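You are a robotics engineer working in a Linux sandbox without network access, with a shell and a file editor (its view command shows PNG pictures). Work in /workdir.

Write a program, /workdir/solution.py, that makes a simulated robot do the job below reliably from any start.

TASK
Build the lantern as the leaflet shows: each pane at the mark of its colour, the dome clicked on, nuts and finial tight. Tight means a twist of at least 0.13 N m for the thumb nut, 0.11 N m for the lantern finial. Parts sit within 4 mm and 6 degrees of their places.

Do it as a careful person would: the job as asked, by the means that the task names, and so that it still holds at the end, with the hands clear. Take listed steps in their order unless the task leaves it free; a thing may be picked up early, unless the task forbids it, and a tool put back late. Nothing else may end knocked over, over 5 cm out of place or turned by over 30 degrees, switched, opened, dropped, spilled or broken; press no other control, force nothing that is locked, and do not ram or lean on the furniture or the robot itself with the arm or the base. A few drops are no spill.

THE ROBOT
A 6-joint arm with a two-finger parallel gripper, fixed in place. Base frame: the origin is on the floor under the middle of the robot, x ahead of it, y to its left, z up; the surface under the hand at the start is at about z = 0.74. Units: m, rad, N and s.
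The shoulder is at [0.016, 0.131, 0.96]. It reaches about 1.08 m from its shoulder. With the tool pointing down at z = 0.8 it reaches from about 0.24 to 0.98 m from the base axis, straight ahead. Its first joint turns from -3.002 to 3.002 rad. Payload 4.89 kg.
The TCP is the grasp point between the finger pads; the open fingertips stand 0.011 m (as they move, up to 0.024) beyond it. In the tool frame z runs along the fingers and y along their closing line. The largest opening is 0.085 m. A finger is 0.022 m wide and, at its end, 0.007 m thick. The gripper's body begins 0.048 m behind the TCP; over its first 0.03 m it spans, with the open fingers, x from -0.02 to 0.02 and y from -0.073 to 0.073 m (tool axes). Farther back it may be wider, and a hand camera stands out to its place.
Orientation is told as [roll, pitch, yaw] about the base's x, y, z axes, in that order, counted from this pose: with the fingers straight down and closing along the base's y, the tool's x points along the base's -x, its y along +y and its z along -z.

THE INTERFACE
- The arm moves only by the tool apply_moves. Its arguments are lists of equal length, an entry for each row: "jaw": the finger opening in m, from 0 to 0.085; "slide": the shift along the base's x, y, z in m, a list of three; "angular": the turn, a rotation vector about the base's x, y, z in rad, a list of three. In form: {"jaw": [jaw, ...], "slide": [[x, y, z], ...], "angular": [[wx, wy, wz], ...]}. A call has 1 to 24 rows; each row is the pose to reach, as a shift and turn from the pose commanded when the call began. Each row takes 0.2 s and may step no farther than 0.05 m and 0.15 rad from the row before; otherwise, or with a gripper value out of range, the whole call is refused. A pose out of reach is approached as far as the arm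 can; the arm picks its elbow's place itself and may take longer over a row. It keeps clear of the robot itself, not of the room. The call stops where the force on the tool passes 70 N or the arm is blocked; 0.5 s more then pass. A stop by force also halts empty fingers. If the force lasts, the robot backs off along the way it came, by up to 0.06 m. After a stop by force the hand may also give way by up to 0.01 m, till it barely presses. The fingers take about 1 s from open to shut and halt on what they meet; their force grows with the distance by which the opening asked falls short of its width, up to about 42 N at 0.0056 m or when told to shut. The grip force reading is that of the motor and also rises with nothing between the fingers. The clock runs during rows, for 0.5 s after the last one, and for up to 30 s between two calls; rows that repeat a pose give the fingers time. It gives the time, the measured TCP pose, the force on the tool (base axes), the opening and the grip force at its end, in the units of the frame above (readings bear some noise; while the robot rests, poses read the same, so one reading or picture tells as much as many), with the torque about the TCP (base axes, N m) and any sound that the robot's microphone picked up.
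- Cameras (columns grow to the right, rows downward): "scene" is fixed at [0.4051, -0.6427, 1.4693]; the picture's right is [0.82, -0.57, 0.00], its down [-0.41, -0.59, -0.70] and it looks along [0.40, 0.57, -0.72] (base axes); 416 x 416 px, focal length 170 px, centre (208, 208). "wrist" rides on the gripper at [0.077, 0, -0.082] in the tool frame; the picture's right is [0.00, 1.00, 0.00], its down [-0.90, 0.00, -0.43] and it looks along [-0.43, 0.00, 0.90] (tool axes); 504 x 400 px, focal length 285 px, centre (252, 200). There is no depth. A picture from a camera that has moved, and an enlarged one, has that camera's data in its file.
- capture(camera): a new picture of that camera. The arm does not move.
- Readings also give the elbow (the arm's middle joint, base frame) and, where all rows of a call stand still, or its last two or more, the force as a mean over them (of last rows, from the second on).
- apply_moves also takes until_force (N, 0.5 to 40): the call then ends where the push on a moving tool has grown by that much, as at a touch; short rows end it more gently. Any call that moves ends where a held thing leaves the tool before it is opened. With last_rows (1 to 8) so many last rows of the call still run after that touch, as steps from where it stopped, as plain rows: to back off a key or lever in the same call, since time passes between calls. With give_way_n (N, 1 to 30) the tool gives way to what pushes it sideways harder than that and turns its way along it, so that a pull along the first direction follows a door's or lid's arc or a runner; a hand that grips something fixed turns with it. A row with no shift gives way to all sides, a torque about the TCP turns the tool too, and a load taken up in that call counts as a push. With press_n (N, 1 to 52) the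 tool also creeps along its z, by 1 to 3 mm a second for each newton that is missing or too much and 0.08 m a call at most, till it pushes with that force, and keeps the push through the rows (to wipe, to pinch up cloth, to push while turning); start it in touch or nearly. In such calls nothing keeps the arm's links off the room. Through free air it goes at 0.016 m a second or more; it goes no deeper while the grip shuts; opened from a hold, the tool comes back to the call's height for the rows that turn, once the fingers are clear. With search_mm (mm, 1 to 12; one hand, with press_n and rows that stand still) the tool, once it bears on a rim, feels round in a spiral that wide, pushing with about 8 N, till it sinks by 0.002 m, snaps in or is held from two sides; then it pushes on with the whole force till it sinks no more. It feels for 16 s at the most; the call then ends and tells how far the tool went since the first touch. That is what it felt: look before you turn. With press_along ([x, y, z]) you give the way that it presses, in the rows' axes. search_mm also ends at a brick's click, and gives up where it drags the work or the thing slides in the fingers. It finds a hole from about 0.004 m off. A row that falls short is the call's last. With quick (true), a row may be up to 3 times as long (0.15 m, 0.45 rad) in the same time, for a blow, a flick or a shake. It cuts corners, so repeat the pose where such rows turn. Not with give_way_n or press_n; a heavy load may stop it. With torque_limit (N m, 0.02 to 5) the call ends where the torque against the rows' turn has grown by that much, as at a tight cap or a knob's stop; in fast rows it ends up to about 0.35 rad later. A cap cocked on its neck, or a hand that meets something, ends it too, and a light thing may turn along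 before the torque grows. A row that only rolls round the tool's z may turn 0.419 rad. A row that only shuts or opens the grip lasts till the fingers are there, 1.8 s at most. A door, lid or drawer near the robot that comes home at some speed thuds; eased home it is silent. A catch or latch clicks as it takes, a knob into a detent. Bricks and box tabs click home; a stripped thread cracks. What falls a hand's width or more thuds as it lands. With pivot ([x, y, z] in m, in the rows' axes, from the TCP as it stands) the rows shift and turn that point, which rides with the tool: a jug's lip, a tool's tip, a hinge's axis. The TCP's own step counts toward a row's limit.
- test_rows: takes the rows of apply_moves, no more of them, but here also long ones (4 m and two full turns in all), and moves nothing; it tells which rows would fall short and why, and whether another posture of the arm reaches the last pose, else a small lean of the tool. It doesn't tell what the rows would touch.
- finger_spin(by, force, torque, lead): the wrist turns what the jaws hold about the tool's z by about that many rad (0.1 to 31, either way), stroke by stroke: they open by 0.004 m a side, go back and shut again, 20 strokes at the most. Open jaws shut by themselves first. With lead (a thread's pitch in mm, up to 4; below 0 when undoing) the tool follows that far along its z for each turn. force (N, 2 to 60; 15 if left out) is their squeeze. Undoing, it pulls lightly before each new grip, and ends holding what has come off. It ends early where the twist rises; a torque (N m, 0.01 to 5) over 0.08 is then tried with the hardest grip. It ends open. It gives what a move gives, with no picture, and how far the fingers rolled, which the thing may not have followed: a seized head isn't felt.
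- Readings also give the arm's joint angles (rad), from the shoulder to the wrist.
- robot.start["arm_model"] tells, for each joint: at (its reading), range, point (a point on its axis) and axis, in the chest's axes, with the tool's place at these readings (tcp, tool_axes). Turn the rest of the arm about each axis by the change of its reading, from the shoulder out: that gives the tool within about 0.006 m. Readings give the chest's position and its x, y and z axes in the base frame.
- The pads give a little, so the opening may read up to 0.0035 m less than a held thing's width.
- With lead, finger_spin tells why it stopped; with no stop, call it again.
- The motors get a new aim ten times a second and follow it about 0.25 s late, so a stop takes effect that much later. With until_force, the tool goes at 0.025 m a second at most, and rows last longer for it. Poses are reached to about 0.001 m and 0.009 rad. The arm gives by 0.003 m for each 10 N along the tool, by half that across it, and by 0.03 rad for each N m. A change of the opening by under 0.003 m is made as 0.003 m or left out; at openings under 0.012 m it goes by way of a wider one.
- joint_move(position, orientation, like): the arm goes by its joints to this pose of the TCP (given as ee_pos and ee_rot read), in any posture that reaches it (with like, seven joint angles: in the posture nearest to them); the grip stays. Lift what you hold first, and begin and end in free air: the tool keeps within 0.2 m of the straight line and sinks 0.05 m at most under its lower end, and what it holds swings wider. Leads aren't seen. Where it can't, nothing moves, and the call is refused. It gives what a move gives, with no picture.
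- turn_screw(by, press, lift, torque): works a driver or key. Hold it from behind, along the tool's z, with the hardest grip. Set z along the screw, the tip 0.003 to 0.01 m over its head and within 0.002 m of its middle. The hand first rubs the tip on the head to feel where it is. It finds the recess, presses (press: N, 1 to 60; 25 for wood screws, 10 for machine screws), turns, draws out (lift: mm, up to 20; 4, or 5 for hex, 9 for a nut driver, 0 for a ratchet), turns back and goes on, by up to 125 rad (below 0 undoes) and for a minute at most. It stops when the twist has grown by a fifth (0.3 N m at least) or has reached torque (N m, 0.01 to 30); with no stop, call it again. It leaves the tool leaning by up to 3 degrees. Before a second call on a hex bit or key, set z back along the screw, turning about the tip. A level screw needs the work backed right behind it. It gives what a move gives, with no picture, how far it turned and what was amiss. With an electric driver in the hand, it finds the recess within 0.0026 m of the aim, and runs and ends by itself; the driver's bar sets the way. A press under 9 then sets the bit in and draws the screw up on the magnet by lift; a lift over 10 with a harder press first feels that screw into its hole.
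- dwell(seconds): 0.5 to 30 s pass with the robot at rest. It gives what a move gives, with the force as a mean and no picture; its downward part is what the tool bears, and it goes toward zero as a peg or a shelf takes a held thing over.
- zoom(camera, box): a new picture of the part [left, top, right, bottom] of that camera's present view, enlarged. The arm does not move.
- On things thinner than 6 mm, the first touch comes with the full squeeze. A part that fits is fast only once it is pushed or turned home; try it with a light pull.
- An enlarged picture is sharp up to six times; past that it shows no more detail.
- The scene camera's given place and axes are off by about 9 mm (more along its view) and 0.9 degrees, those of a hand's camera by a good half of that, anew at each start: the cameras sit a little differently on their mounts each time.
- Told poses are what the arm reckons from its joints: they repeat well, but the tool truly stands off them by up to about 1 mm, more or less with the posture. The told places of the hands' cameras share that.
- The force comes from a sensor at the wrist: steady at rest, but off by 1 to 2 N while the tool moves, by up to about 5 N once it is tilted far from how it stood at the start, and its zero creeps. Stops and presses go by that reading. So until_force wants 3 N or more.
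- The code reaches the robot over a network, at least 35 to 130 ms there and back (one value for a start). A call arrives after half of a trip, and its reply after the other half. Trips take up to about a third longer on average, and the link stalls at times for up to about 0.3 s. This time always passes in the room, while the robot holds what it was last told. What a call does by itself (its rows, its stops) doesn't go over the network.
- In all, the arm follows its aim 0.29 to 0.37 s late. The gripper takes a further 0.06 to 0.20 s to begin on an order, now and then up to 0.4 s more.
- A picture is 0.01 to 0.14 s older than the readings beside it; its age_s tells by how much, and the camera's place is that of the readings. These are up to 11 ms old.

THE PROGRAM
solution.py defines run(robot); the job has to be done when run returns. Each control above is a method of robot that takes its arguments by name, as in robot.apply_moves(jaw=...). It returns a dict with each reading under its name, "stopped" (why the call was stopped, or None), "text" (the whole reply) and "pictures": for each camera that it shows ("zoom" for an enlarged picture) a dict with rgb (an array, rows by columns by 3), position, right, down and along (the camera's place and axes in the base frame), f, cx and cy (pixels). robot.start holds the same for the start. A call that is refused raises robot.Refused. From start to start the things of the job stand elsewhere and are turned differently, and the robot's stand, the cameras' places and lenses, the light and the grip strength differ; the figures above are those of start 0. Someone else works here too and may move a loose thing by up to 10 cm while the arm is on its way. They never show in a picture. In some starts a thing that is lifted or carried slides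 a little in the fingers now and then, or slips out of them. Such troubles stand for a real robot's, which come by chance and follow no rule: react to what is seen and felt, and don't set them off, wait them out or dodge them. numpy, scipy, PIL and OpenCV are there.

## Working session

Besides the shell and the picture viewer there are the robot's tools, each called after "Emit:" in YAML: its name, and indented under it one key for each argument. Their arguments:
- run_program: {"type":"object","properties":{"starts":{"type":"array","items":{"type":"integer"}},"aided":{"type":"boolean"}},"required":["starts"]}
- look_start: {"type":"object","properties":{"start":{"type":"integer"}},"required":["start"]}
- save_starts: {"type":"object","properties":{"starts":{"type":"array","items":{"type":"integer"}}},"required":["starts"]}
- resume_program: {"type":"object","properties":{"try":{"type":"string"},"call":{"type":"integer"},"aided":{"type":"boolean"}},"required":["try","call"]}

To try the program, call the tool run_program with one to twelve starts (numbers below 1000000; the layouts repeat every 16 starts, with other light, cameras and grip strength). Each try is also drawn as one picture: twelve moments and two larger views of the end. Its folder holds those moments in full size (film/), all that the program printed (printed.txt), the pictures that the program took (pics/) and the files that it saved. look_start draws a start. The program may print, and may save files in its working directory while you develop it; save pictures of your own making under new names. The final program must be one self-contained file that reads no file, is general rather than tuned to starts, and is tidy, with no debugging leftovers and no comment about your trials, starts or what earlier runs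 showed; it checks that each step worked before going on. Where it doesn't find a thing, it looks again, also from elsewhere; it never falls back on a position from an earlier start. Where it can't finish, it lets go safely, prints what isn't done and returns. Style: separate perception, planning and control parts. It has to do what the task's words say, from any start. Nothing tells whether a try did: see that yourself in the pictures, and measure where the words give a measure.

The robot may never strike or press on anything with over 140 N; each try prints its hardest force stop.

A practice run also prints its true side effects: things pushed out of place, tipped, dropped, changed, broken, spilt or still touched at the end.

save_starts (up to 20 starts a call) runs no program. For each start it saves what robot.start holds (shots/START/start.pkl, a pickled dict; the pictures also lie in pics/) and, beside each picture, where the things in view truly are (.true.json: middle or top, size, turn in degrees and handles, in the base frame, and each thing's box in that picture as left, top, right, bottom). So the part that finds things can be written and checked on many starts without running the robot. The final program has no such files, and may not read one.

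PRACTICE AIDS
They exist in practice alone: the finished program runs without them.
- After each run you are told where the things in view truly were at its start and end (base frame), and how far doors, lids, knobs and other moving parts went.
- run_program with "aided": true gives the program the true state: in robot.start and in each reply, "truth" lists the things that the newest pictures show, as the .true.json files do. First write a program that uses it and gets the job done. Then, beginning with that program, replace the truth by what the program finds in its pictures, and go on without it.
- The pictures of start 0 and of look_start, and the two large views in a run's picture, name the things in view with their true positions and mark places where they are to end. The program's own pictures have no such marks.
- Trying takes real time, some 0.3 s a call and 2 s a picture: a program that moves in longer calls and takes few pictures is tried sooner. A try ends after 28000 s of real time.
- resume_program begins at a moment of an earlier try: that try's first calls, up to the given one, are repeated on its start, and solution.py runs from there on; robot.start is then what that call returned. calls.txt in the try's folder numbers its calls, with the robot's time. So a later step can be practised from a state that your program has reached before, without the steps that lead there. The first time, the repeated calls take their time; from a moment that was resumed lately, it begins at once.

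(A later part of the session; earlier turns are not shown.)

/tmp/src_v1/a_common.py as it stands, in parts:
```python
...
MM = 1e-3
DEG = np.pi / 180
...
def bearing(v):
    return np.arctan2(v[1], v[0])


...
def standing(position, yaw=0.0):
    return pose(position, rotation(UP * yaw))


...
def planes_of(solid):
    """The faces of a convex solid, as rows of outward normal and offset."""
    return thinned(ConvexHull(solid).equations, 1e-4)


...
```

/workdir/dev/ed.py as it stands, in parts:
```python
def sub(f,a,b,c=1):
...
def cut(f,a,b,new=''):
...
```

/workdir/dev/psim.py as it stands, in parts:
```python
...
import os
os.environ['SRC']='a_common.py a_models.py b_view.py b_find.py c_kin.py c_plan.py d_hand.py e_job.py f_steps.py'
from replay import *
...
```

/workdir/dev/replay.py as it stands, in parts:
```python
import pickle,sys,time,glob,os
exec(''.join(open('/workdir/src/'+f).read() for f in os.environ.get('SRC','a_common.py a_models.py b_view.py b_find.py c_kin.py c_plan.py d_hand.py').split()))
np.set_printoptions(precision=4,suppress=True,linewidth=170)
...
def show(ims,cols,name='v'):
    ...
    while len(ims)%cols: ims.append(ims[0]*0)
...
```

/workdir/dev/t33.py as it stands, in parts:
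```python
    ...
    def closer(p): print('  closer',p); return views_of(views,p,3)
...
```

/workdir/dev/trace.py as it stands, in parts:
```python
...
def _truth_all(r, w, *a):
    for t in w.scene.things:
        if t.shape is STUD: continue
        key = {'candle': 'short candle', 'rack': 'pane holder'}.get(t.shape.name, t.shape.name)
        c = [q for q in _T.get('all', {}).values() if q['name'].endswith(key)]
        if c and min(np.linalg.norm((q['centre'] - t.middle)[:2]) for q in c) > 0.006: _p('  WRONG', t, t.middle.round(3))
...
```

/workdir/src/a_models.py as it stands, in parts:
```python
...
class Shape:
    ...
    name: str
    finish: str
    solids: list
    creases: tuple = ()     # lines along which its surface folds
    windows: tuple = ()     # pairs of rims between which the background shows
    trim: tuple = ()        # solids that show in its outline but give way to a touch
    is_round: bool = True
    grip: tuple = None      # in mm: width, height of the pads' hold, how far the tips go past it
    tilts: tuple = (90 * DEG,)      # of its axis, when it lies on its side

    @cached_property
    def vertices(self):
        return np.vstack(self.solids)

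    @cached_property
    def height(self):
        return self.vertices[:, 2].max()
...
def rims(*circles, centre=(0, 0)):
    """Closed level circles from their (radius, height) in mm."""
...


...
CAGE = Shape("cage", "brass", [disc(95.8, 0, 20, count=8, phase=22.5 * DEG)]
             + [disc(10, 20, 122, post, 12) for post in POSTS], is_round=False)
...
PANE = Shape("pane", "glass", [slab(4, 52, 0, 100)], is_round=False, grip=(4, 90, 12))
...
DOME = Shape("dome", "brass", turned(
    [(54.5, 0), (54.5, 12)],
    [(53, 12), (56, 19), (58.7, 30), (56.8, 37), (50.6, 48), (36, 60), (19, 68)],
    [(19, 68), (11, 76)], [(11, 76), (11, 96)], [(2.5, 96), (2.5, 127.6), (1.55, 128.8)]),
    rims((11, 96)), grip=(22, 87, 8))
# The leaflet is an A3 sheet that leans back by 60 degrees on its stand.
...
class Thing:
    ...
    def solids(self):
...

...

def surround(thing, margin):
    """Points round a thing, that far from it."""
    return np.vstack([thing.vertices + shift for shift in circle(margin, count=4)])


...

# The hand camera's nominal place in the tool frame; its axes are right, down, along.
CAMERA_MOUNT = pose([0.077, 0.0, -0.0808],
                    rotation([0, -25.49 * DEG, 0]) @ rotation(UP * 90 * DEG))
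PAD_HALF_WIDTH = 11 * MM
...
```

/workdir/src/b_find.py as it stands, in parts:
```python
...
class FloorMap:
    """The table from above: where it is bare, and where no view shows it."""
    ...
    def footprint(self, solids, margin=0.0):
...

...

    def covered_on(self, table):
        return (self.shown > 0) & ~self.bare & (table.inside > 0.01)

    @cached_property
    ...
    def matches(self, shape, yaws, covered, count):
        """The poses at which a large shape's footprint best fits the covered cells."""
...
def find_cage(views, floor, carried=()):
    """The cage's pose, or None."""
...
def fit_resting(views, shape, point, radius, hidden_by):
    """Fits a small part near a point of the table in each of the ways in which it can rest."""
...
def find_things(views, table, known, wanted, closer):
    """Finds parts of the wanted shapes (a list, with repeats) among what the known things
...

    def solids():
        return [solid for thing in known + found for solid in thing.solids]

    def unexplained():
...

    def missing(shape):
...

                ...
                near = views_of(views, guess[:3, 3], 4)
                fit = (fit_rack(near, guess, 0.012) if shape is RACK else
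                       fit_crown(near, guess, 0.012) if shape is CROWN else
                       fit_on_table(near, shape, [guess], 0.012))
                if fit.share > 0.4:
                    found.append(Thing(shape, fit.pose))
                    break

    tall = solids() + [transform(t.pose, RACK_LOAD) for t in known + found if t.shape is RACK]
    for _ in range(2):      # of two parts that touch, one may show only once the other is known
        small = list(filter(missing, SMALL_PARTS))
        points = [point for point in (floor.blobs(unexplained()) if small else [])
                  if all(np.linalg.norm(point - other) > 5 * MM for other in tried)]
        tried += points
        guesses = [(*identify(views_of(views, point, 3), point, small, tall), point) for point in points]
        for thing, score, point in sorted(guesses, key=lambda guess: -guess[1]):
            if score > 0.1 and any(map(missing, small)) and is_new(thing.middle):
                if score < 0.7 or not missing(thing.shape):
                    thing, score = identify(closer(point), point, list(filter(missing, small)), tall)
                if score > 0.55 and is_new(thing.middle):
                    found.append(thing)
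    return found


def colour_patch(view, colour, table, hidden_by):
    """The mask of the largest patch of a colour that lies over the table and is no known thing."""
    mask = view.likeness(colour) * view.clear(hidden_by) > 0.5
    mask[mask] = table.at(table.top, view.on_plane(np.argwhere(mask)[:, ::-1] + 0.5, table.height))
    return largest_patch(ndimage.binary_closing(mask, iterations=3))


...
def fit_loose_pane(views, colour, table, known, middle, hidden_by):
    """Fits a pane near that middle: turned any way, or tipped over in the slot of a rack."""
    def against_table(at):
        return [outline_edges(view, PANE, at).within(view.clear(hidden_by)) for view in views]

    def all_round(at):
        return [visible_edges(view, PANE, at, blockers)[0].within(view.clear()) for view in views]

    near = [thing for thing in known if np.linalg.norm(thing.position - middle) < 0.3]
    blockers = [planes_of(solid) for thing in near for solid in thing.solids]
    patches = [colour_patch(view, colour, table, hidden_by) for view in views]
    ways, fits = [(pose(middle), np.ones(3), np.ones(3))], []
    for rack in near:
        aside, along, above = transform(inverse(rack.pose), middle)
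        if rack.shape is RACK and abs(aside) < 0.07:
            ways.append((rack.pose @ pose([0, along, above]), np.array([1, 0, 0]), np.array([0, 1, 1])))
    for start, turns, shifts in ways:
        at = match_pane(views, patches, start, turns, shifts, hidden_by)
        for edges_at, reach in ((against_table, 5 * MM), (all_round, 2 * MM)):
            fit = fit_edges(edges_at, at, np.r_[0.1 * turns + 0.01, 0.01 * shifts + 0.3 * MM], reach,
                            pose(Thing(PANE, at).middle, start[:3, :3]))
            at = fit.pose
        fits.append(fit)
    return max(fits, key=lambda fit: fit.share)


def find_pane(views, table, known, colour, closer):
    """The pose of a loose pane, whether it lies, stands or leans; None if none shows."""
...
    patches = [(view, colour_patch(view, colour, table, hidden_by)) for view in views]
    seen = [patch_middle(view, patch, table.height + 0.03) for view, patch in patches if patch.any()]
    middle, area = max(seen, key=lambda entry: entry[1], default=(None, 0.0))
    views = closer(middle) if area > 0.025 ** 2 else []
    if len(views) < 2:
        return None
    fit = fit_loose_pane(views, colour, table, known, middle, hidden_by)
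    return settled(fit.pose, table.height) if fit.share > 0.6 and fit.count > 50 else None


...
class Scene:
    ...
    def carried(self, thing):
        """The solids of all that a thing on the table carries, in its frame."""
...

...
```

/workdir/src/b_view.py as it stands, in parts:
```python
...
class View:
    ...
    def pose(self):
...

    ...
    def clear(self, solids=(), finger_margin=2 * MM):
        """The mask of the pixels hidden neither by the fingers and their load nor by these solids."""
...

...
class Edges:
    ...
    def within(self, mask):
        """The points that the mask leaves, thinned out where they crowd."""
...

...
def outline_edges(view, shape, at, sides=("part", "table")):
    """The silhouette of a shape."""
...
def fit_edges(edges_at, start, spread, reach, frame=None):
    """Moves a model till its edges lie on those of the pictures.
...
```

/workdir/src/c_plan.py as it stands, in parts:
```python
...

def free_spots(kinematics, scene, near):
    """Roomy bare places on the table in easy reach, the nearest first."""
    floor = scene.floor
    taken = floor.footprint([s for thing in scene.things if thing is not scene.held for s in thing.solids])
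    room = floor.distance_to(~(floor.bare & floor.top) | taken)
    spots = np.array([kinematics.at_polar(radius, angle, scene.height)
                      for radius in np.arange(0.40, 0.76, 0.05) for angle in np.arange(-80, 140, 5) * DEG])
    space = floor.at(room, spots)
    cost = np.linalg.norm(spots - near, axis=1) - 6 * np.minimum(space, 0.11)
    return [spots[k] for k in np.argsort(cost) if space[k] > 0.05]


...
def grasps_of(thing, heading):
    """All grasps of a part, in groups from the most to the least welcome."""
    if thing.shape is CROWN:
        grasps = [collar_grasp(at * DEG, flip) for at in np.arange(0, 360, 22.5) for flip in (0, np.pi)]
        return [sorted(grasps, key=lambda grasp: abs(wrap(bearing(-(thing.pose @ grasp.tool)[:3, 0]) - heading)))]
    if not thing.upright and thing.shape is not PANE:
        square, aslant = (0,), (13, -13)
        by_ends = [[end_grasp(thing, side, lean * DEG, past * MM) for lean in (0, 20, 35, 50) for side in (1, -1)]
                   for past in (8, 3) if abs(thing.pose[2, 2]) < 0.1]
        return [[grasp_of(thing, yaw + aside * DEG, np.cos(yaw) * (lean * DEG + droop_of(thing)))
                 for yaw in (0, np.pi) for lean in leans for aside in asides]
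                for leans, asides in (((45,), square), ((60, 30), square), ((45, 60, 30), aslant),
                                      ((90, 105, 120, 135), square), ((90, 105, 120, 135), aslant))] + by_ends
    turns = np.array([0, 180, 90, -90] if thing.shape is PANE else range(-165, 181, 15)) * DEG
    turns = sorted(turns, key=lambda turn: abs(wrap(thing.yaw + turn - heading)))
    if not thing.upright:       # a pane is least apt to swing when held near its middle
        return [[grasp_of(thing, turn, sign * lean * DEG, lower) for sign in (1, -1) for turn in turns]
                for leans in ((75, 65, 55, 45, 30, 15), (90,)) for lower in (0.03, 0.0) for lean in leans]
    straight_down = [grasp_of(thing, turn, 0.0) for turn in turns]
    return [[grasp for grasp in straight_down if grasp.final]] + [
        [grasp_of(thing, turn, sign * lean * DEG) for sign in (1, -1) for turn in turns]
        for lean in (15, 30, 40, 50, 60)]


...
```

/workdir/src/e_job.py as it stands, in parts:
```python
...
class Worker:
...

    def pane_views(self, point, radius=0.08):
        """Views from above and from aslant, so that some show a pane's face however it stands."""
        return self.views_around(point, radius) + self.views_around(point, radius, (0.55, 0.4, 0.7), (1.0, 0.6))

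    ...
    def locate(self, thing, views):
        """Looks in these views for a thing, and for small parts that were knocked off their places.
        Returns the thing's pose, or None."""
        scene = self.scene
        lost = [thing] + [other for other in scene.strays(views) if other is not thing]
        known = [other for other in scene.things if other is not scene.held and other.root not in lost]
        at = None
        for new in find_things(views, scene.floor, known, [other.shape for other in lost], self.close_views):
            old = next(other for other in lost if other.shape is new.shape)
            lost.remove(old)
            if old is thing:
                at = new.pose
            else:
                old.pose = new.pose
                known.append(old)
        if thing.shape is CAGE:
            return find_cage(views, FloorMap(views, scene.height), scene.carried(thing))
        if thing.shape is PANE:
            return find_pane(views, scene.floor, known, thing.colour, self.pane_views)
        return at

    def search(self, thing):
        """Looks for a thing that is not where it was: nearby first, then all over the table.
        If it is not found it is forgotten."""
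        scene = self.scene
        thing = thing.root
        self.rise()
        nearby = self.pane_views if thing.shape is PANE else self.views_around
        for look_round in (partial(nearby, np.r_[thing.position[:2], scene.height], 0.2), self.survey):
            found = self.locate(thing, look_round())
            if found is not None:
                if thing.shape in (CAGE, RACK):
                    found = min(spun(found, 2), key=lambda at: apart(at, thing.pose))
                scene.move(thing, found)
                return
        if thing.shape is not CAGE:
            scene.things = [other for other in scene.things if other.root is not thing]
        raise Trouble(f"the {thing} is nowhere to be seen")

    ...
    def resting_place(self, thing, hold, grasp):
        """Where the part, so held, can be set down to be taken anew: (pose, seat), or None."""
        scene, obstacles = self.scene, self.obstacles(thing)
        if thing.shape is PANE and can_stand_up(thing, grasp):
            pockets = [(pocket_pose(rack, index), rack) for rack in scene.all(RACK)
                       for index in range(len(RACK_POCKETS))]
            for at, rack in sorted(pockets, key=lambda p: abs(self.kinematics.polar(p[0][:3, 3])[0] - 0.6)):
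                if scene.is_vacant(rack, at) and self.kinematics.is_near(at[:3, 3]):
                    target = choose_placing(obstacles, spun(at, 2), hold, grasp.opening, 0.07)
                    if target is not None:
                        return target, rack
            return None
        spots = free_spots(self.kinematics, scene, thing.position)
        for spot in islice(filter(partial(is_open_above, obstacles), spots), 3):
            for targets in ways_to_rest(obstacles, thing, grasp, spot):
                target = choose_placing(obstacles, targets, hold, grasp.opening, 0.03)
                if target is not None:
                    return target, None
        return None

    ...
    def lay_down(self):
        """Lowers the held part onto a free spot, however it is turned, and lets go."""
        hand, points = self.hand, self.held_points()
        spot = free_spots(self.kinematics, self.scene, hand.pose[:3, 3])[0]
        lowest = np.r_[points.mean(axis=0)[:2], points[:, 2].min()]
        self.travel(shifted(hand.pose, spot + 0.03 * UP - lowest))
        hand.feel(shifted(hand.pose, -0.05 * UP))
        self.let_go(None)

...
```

```bash
cd /workdir/dev; python3 - <<'EOF'
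from ed import *
sub('b_find.py','if score < 0.7 or not missing(thing.shape):','if score < 0.85 or not missing(thing.shape):')
sub('c_plan.py','''        square, aslant = (0,), (13, -13)
''','''        square, aslant = (0,), (13, -13)
        is_long = thing.shape.height > 0.05     # tilted pads miss the body of a short part
''')
sub('c_plan.py','((45, 60, 30), aslant),','((45, 60, 30), aslant * is_long),')
sub('c_plan.py','if abs(thing.pose[2, 2]) < 0.1]','if abs(thing.pose[2, 2]) < 0.1]')
sub('c_plan.py','''def free_spots(kinematics, scene, near):
    """Roomy bare places on the table in easy reach, the nearest first."""''','''def free_spots(kinematics, scene, near, radius=0.0):
    """Bare places on the table in easy reach, with room for a part of that radius, the nearest first."""''')
sub('c_plan.py','if space[k] > 0.05]','if space[k] > max(0.05, radius + 0.015)]')
sub('e_job.py','free_spots(self.kinematics, scene, thing.position)','free_spots(self.kinematics, scene, thing.position, thing.shape.radius)')
sub('e_job.py','''        spot = free_spots(self.kinematics, self.scene, hand.pose[:3, 3])[0]
''','''        spot = free_spots(self.kinematics, self.scene, hand.pose[:3, 3], self.scene.held.shape.radius)[0]
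''')
sub('a_models.py','''    rims((11, 96)), grip=(22, 87, 8))''','''    rims((11, 96)), grip=(22, 87, 8), tilts=np.array([121, 12, 24, 36]) * DEG)''')
sub('a_models.py','# of its axis, when it lies on its side','# of its axis, when it has tipped over')
sub('b_find.py','''    def covered_on(self, table):
        return (self.shown > 0) & ~self.bare & (table.inside > 0.01)
''','''    def covered_on(self, table, solids=()):
        """The cells of that table that something covers, other than these solids."""
        return (self.shown > 0) & ~self.bare & (table.inside > 0.01) & ~self.footprint(solids, 6 * MM)
''')
sub('b_find.py','''    def solids():
        return [solid for thing in known + found for solid in thing.solids]

    def unexplained():
        return floor.covered_on(table) & ~floor.footprint(solids(), 6 * MM)
''','''    def unexplained():
        return floor.covered_on(table, solids_of(known + found))
''')
sub('b_find.py','tall = solids() + [','tall = solids_of(known + found) + [')
sub('b_find.py','hidden_by = [solid for thing in known for solid in thing.solids]','hidden_by = solids_of(known)')
sub('b_find.py','[planes_of(solid) for thing in near for solid in thing.solids]','[planes_of(solid) for solid in solids_of(near)]')
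sub('c_plan.py','floor.footprint([s for thing in scene.things if thing is not scene.held for s in thing.solids])','floor.footprint(solids_of(thing for thing in scene.things if thing is not scene.held))')
sub('a_models.py','''def surround(''','''def solids_of(things):
    return [solid for thing in things for solid in thing.solids]


def surround(''')
sub('b_find.py','''def colour_patch(''','''def find_dome(views, table, known, closer):
    """The dome's pose, whether it stands, leans on something or lies; None if it does not show."""
    def edges_at(at):
        return [outline_edges(view, DOME, at).within(view.clear(hidden_by)) for view in near]

    floor, hidden_by = FloorMap(views, table.height), solids_of(known)
    for guess in floor.matches(DOME, [0], floor.covered_on(table, hidden_by), 2):
        near = closer(guess[:3, 3], 0.12)
        stands, *tipped = fit_resting(near, DOME, guess[:3, 3], 0.04, hidden_by)
        fits = [fit_edges(edges_at, fit.pose, [0.15] * 3 + [0.01] * 3, 6 * MM) for fit in tipped]
        best = max(fits, key=lambda fit: fit.share)
        if max(best.share, stands.share) > 0.6:
            return stands.pose if stands.share > best.share - 0.05 else tipped_ahead(best.pose)
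    return None


def colour_patch(''')
sub('a_models.py','''

# The hand camera's nominal''','''

def tipped_ahead(at):
    """A round part's pose, spun so that its x axis points downhill like that of a resting part."""
    return at @ standing((0, 0, 0), bearing(-at[2, :2]))


# The hand camera's nominal''')
cut('e_job.py','''        at = None
        for new in find_things''','''    def search(''','''        wanted = [other.shape for other in lost if other.shape is not DOME]
        at = None
        for new in find_things(views, scene.floor, known, wanted, self.close_views):
            old = next(other for other in lost if other.shape is new.shape)
            lost.remove(old)
            if old is thing:
                at = new.pose
            else:
                old.pose = new.pose
                known.append(old)
        if thing.shape is CAGE:
            return find_cage(views, FloorMap(views, scene.height), scene.carried(thing))
        if thing.shape is DOME:
            return find_dome(views, scene.floor, known, self.all_round_views)
        if thing.shape is PANE:
            return find_pane(views, scene.floor, known, thing.colour, self.all_round_views)
        return at

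''')
sub('e_job.py','self.pane_views','self.all_round_views')
sub('e_job.py','def pane_views','def all_round_views')
sub('e_job.py',"Views from above and from aslant, so that some show a pane's face however it stands.","Views from above and from aslant, so that they show a part however it stands.")
EOF
grep -n "pane_views" *.py | head -3; sed -i "s/if t.shape is STUD: continue/if t.shape in (STUD, LEAFLET): continue/" trace.py
python3 t_calls.py 052_start118 491 499 10 | cut -c1-90;  python3 t_calls.py 052_start120 473 484 10 | cut -c1-90; grep -- "drop dome" ../runs/052_start1{18,20}/trace.txt
```

```text
491 2r jaw0 [0. 0. 0.]  [815.4 171.5 842.9] F [-1.6, 0.4, -0.3] T [-0.05, -0.21, -0.02] w2
492 zoom
493 5r jaw0 [ 0.  0. 15.]  [815.4 171.5 858. ] F [-1.2, 0.6, -2.8] T [-0.08, -0.2, -0.03] 
494 7r jaw0 [ 15.2  -1.7 112. ]  [830.2 170.  970.3] F [-1.1, 0.5, -2.8] T [-0.08, -0.18, 
495 2r jaw34 [0. 0. 0.]  [830.1 170.  970.3] F [-1.2, 0.7, -0.8] T [-0.12, -0.2, -0.03] w3
496 4r jaw34 [ 0.  0. 30.]  [830.5 170.  999.5] F [-1.3, 0.5, -1.1] T [-0.08, -0.22, -0.03
497 2r jaw0 [0. 0. 0.]  [830.5 170.  999.5] F [-1.3, 0.8, -1.0] T [-0.12, -0.22, -0.03] w0
498 4r jaw0 [0.  0.  0.6]  [ 830.4  169.8 1000.5] F [-0.9, 0.6, -1.2] T [-0.11, -0.17, -0.
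499 13r jaw0 [-13.9   5.2  10.4]  [ 816.4  175.2 1011.3] F [-0.9, 0.4, -0.5] T [-0.06, -0.
473 2r jaw0 [0. 0. 0.]  [806.7 -65.1 843.2] F [-0.1, -1.0, -0.4] T [0.09, 0.04, 0.0] w21.8
474 zoom
475 5r jaw0 [ 0.  0. 15.]  [806.6 -65.2 857.9] F [-0.1, -0.4, -3.0] T [0.07, 0.01, -0.01] 
476 6r jaw0 [-17.2  10.   87.4]  [789.8 -54.9 945.4] F [0.2, -0.4, -2.5] T [0.09, 0.06, -0
477 2r jaw34 [0. 0. 0.]  [789.8 -54.9 945.4] F [0.2, -0.5, -0.4] T [0.11, 0.06, -0.02] w33
478 4r jaw34 [ 0.  0. 30.]  [789.6 -55.1 975.6] F [0.1, -0.5, -0.7] T [0.08, 0.03, 0.0] w3
479 2r jaw0 [0. 0. 0.]  [789.6 -55.1 975.6] F [0.0, -0.5, -0.5] T [0.1, 0.02, 0.0] w0.0 
480 4r jaw0 [ 0.   0.  24.6]  [ 789.4  -54.9 1000.1] F [0.1, -0.9, -0.9] T [0.14, 0.03, -0
481 13r jaw0 [20.  -6.7 10.8]  [ 809.6  -62.2 1010.7] F [-0.2, -0.5, -0.1] T [0.1, 0.0, 0.
482 zoom
483 22r jaw0 [-2.  -7.   0.5]  [ 807.5  -68.6 1011.1] F [0.4, -0.3, -0.5] T [0.08, 0.09, -
484 zoom
../runs/052_start118/trace.txt:[493] --- t=895 drop dome
../runs/052_start120/trace.txt:[475] --- t=852 drop dome
```

```bash
cd /workdir && ls && cat build.sh && wc -l src/*.py && cat dev/x9.py && cat dev/x10.py && cat dev/trace.py
```

```text
build.sh
dev
pics
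runs
shots
solution.py
src
start0
#!/bin/bash
# build.sh [final | extra.py]
cd /workdir; S=$(ls src/*.py | sort)
S="src/a_common.py src/a_models.py src/b_view.py src/b_find.py src/c_kin.py src/c_plan.py src/d_hand.py $(ls src/e_*.py src/f_*.py 2>/dev/null)"
if [ "$1" = final ]; then cat $S > solution.py; else cat $S dev/rec.py dev/trace.py $1 dev/tail.py > solution.py; fi
python3 -m pyflakes solution.py 2>/dev/null | grep -v imported; python3 -c "import ast;ast.parse(open('solution.py').read())"
   157 src/a_common.py
   217 src/a_models.py
   531 src/b_find.py
   420 src/b_view.py
    95 src/c_kin.py
   394 src/c_plan.py
   120 src/d_hand.py
   573 src/e_job.py
   152 src/f_steps.py
  2659 total
def run(robot):
    now = robot.start
    worker = _resumed(robot, '049_start96', 54); _add_leaflet(worker, '049_start96')
    worker.hand.jaw = 0.0; worker.hand.read(now); _N[0] = 66
    holder = worker.scene.all(HOLDER)[0]
    worker.grasp = grasp_of(holder, 0, 0); worker.scene.held, worker.scene.hold = holder, inverse(worker.grasp.tool)
    worker.recover()
    build(worker, list(STEPS[1:3]))
import zlib as _z
def _true_near(th):
    key = {'candle': 'short candle'}.get(th.shape.name, th.shape.name)
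    c = [t for t in _T.get('now', []) if t['name'].endswith(key)]
    return [(t['centre'], t['tilt']) for t in sorted(c, key=lambda t: np.linalg.norm(t['centre'] - th.middle))[:1]]
def _drop(w, rnd, wild):
    hand = w.hand
    up = shifted(hand.pose, np.r_[rnd.normal(0, 0.008, 2), rnd.uniform(0.05, 0.12)])
    up = w.kinematics.drawn_in(pose(up[:3, 3], rotation(np.r_[rnd.normal(0, wild, 2), 0]) @ up[:3, :3]), 3 * MM)
    if not w.obstacles().least([up], w.body(), 0.004): up = w.kinematics.drawn_in(shifted(hand.pose, 0.1 * UP), 3 * MM)
    hand.go(up, 0.03)
    hand.set_jaw(hand.width + 0.012); hand.go(w.kinematics.drawn_in(shifted(hand.pose, 0.03 * UP), 3 * MM)); hand.set_jaw(0.0)
def run(robot):
    w = Worker(robot); persist(w, Worker.get_bearings, 3); sc = w.scene
    rnd = np.random.default_rng(_z.crc32(robot.start['pictures']['scene']['rgb'].tobytes()))
    for shape in _ORDER:
        def take(w):
            t = next_part(w, shape); w.fetch(t); return t
        try:
            t = persist(w, take, 3); before = t.middle
            _save(w, f'drop {shape.name}'); _drop(w, rnd, 0.05 if shape in (DOME, CROWN) else 0.25)
            try: w.recover()
            except Trouble: pass
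            _p('  DROPPED', t, 'moved', _mm(t.middle - before), 'lean', round(lean_of(t.pose) / DEG))
            _save(w, 'again')
            def again(w):
                u = t if t in sc.things else next_part(w, shape); w.fetch(u); _p('  TRUEHELD', _true_near(u)); w.set_down(); w.rise()
            persist(w, again, 4); _p('RECOVERED', shape.name)
        except (Trouble, robot.Refused) as e:
            _p('FAILED', shape.name, e); _save(w, 'failed')
            try: w.retire()
            except Exception: pass
_ORDER = [HOLDER, CANDLE, NUT, BEAD, FINIAL, NUT, DOME, CROWN]
_LOG = open('trace.txt', 'w')
def _p(*a): print(f'[{_N[0]}]', *a, file=_LOG, flush=True)
def _mm(v): return np.round(np.asarray(v) * 1000, 1)
def _d(a, b): return f'{_mm(b[:3,3]-a[:3,3])} r{np.round(np.degrees(rotation_vector(b[:3,:3]@a[:3,:3].T)),1)}'
def _save(w, label):
    import gzip
    _pk.dump(_state(w), gzip.open(f'state_{_N[0]}.pkl', 'wb', 1)); _p(f'--- t={w.hand.reply["time_s"]:.0f} {label}')
_wrap(None, 'persist', before=lambda w, step, *a: _save(w, str([(k, n) for k, (n, f) in enumerate(STEPS) if f is step])))
_wrap(Worker, 'get_bearings', after=lambda r, w: _p('KIT', len(w.scene.things) - 5, 'of 20'))
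_wrap(None, 'fit_thing', after=lambda r, views, t, *a: _p('  refit', t, _d(t.pose, r.pose), f'{r.share:.2f} {r.count}'))
_wrap(None, 'fit_in_hand', after=lambda r, v, s, hold, *a: _p('  hold', s.name, _d(hold, inverse(v.tool) @ r.pose), f'{r.share:.2f} {r.count} w{v.opening*1000:.1f}'))
_wrap(None, 'choose_grasp', after=lambda r, o, t, *a: r and (t.colour or t.shape is not PANE) and _p('  grasp', t, t.position.round(3), f'lean {r.lean/DEG:.0f} w {r.width*1000:.0f}'))
_wrap(Worker, 'lower', after=lambda r, w, *a, **k: _p('  lower', _mm(r), w.hand.force))
def _stop(r, h, *a, **k):
    if r and 'changed by as much' not in r: _p('    stop:', r[:90], h.force)
    if h.heard: _p('    heard', h.heard)
_wrap(Hand, 'call', after=_stop)
_init = Trouble.__init__
def _ti(s, *a): _p('TROUBLE', *a); _init(s, *a)
Trouble.__init__ = _ti
_FIT = open('fits.pkl', 'wb')
def _fit(name, r, view): _pk.dump((_N[0], name, r.pose, dict(view.camera.__dict__)), _FIT); _FIT.flush()
_wrap(None, 'fit_thing', after=lambda r, views, t, *a: _fit(t.shape.name, r, views[0]))
_wrap(None, 'fit_in_hand', after=lambda r, v, s, *a: _fit(s.name, r, v))
def _truth_hold(r, w, **k):
    th = w.scene.held; key = {'candle': 'short candle'}.get(th.shape.name, th.shape.name)
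    mid = transform(w.hand.pose @ w.scene.hold, th.shape.height / 2 * UP)
    c = [t for t in _T.get('now', []) if t['name'].endswith(key)]
    if c:
        t = min(c, key=lambda t: np.linalg.norm(t['centre'] - mid))
        _p('     true-held', _mm(w.hand.pose[:3, :3].T @ (t['centre'] - mid)), 'tilt', t['tilt'], 'yaw', round(wrap(t['yaw'] * DEG - bearing((w.hand.pose @ w.scene.hold)[:3, 0]), np.pi / 2) / DEG, 1))
_wrap(Worker, 'check_hold', after=_truth_hold)

_wrap(Scene, 'shows', after=lambda r, s, t, v: _p('  shows', t, r))
_wrap(Hand, 'spin', after=lambda r, h, *a: _p('  spin', r[1], r[0], h.width, h.reply['stopped'], _mm(h.pose[:3, 3]), h.reply['ft_torque']))
_wrap(Hand, 'press', after=lambda r, h, *a, **k: _p('  press', a, h.catch, _mm(h.pose[:3, 3]), h.force))
Hand.force = property(lambda h: np.array(h.reply.get('mean force', h.reply['ft_force'])))

def _truth_all(r, w, *a):
    for t in w.scene.things:
        if t.shape in (STUD, LEAFLET): continue
        key = {'candle': 'short candle', 'rack': 'pane holder'}.get(t.shape.name, t.shape.name)
        c = [q for q in _T.get('all', {}).values() if q['name'].endswith(key)]
        if c and min(np.linalg.norm((q['centre'] - t.middle)[:2]) for q in c) > 0.006: _p('  WRONG', t, t.middle.round(3))
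_wrap(Worker, 'get_bearings', after=_truth_all)
_wrap(Worker, 'search', before=lambda w, t: _p('  SEARCH', t), after=lambda r, w, t: _p('  found', t, t.position.round(3), 'upright', t.upright))
_wrap(None, 'choose_pinch', after=lambda r, k, s, t, shift: _p('  DRAG', t, _mm(shift), r and r.lean / DEG))
_wrap(Worker, 'close_on', after=lambda r, w, t, g: t.shape in (CAGE, RACK) and _p('  post width', w.hand.width))
_wrap(None, 'choose_stroke', after=lambda r, o, t: _p('  STROKE', t, r and (_mm(r[1]), round(lean_of(r[0] @ pose(axes=FINGERS_DOWN)) / DEG))))
_wrap(Scene, 'strays', after=lambda r, s, v: r and _p('  STRAYS', [str(t) for t in r]))
def _add_leaflet(w, run):
    f, V = open(f'/workdir/runs/{run}/log.pkl', 'rb'), []
    while len(V) < 60:
        try: n, name, kw, r = _pk.load(f)
        except Exception: break
        if name == 'capture' and n < 45: V.append(View(r['pictures']['wrist'], w.camera, 0.0))
        if n > 45: break
    w.scene.things += find_leaflet(V, w.scene.floor)
```

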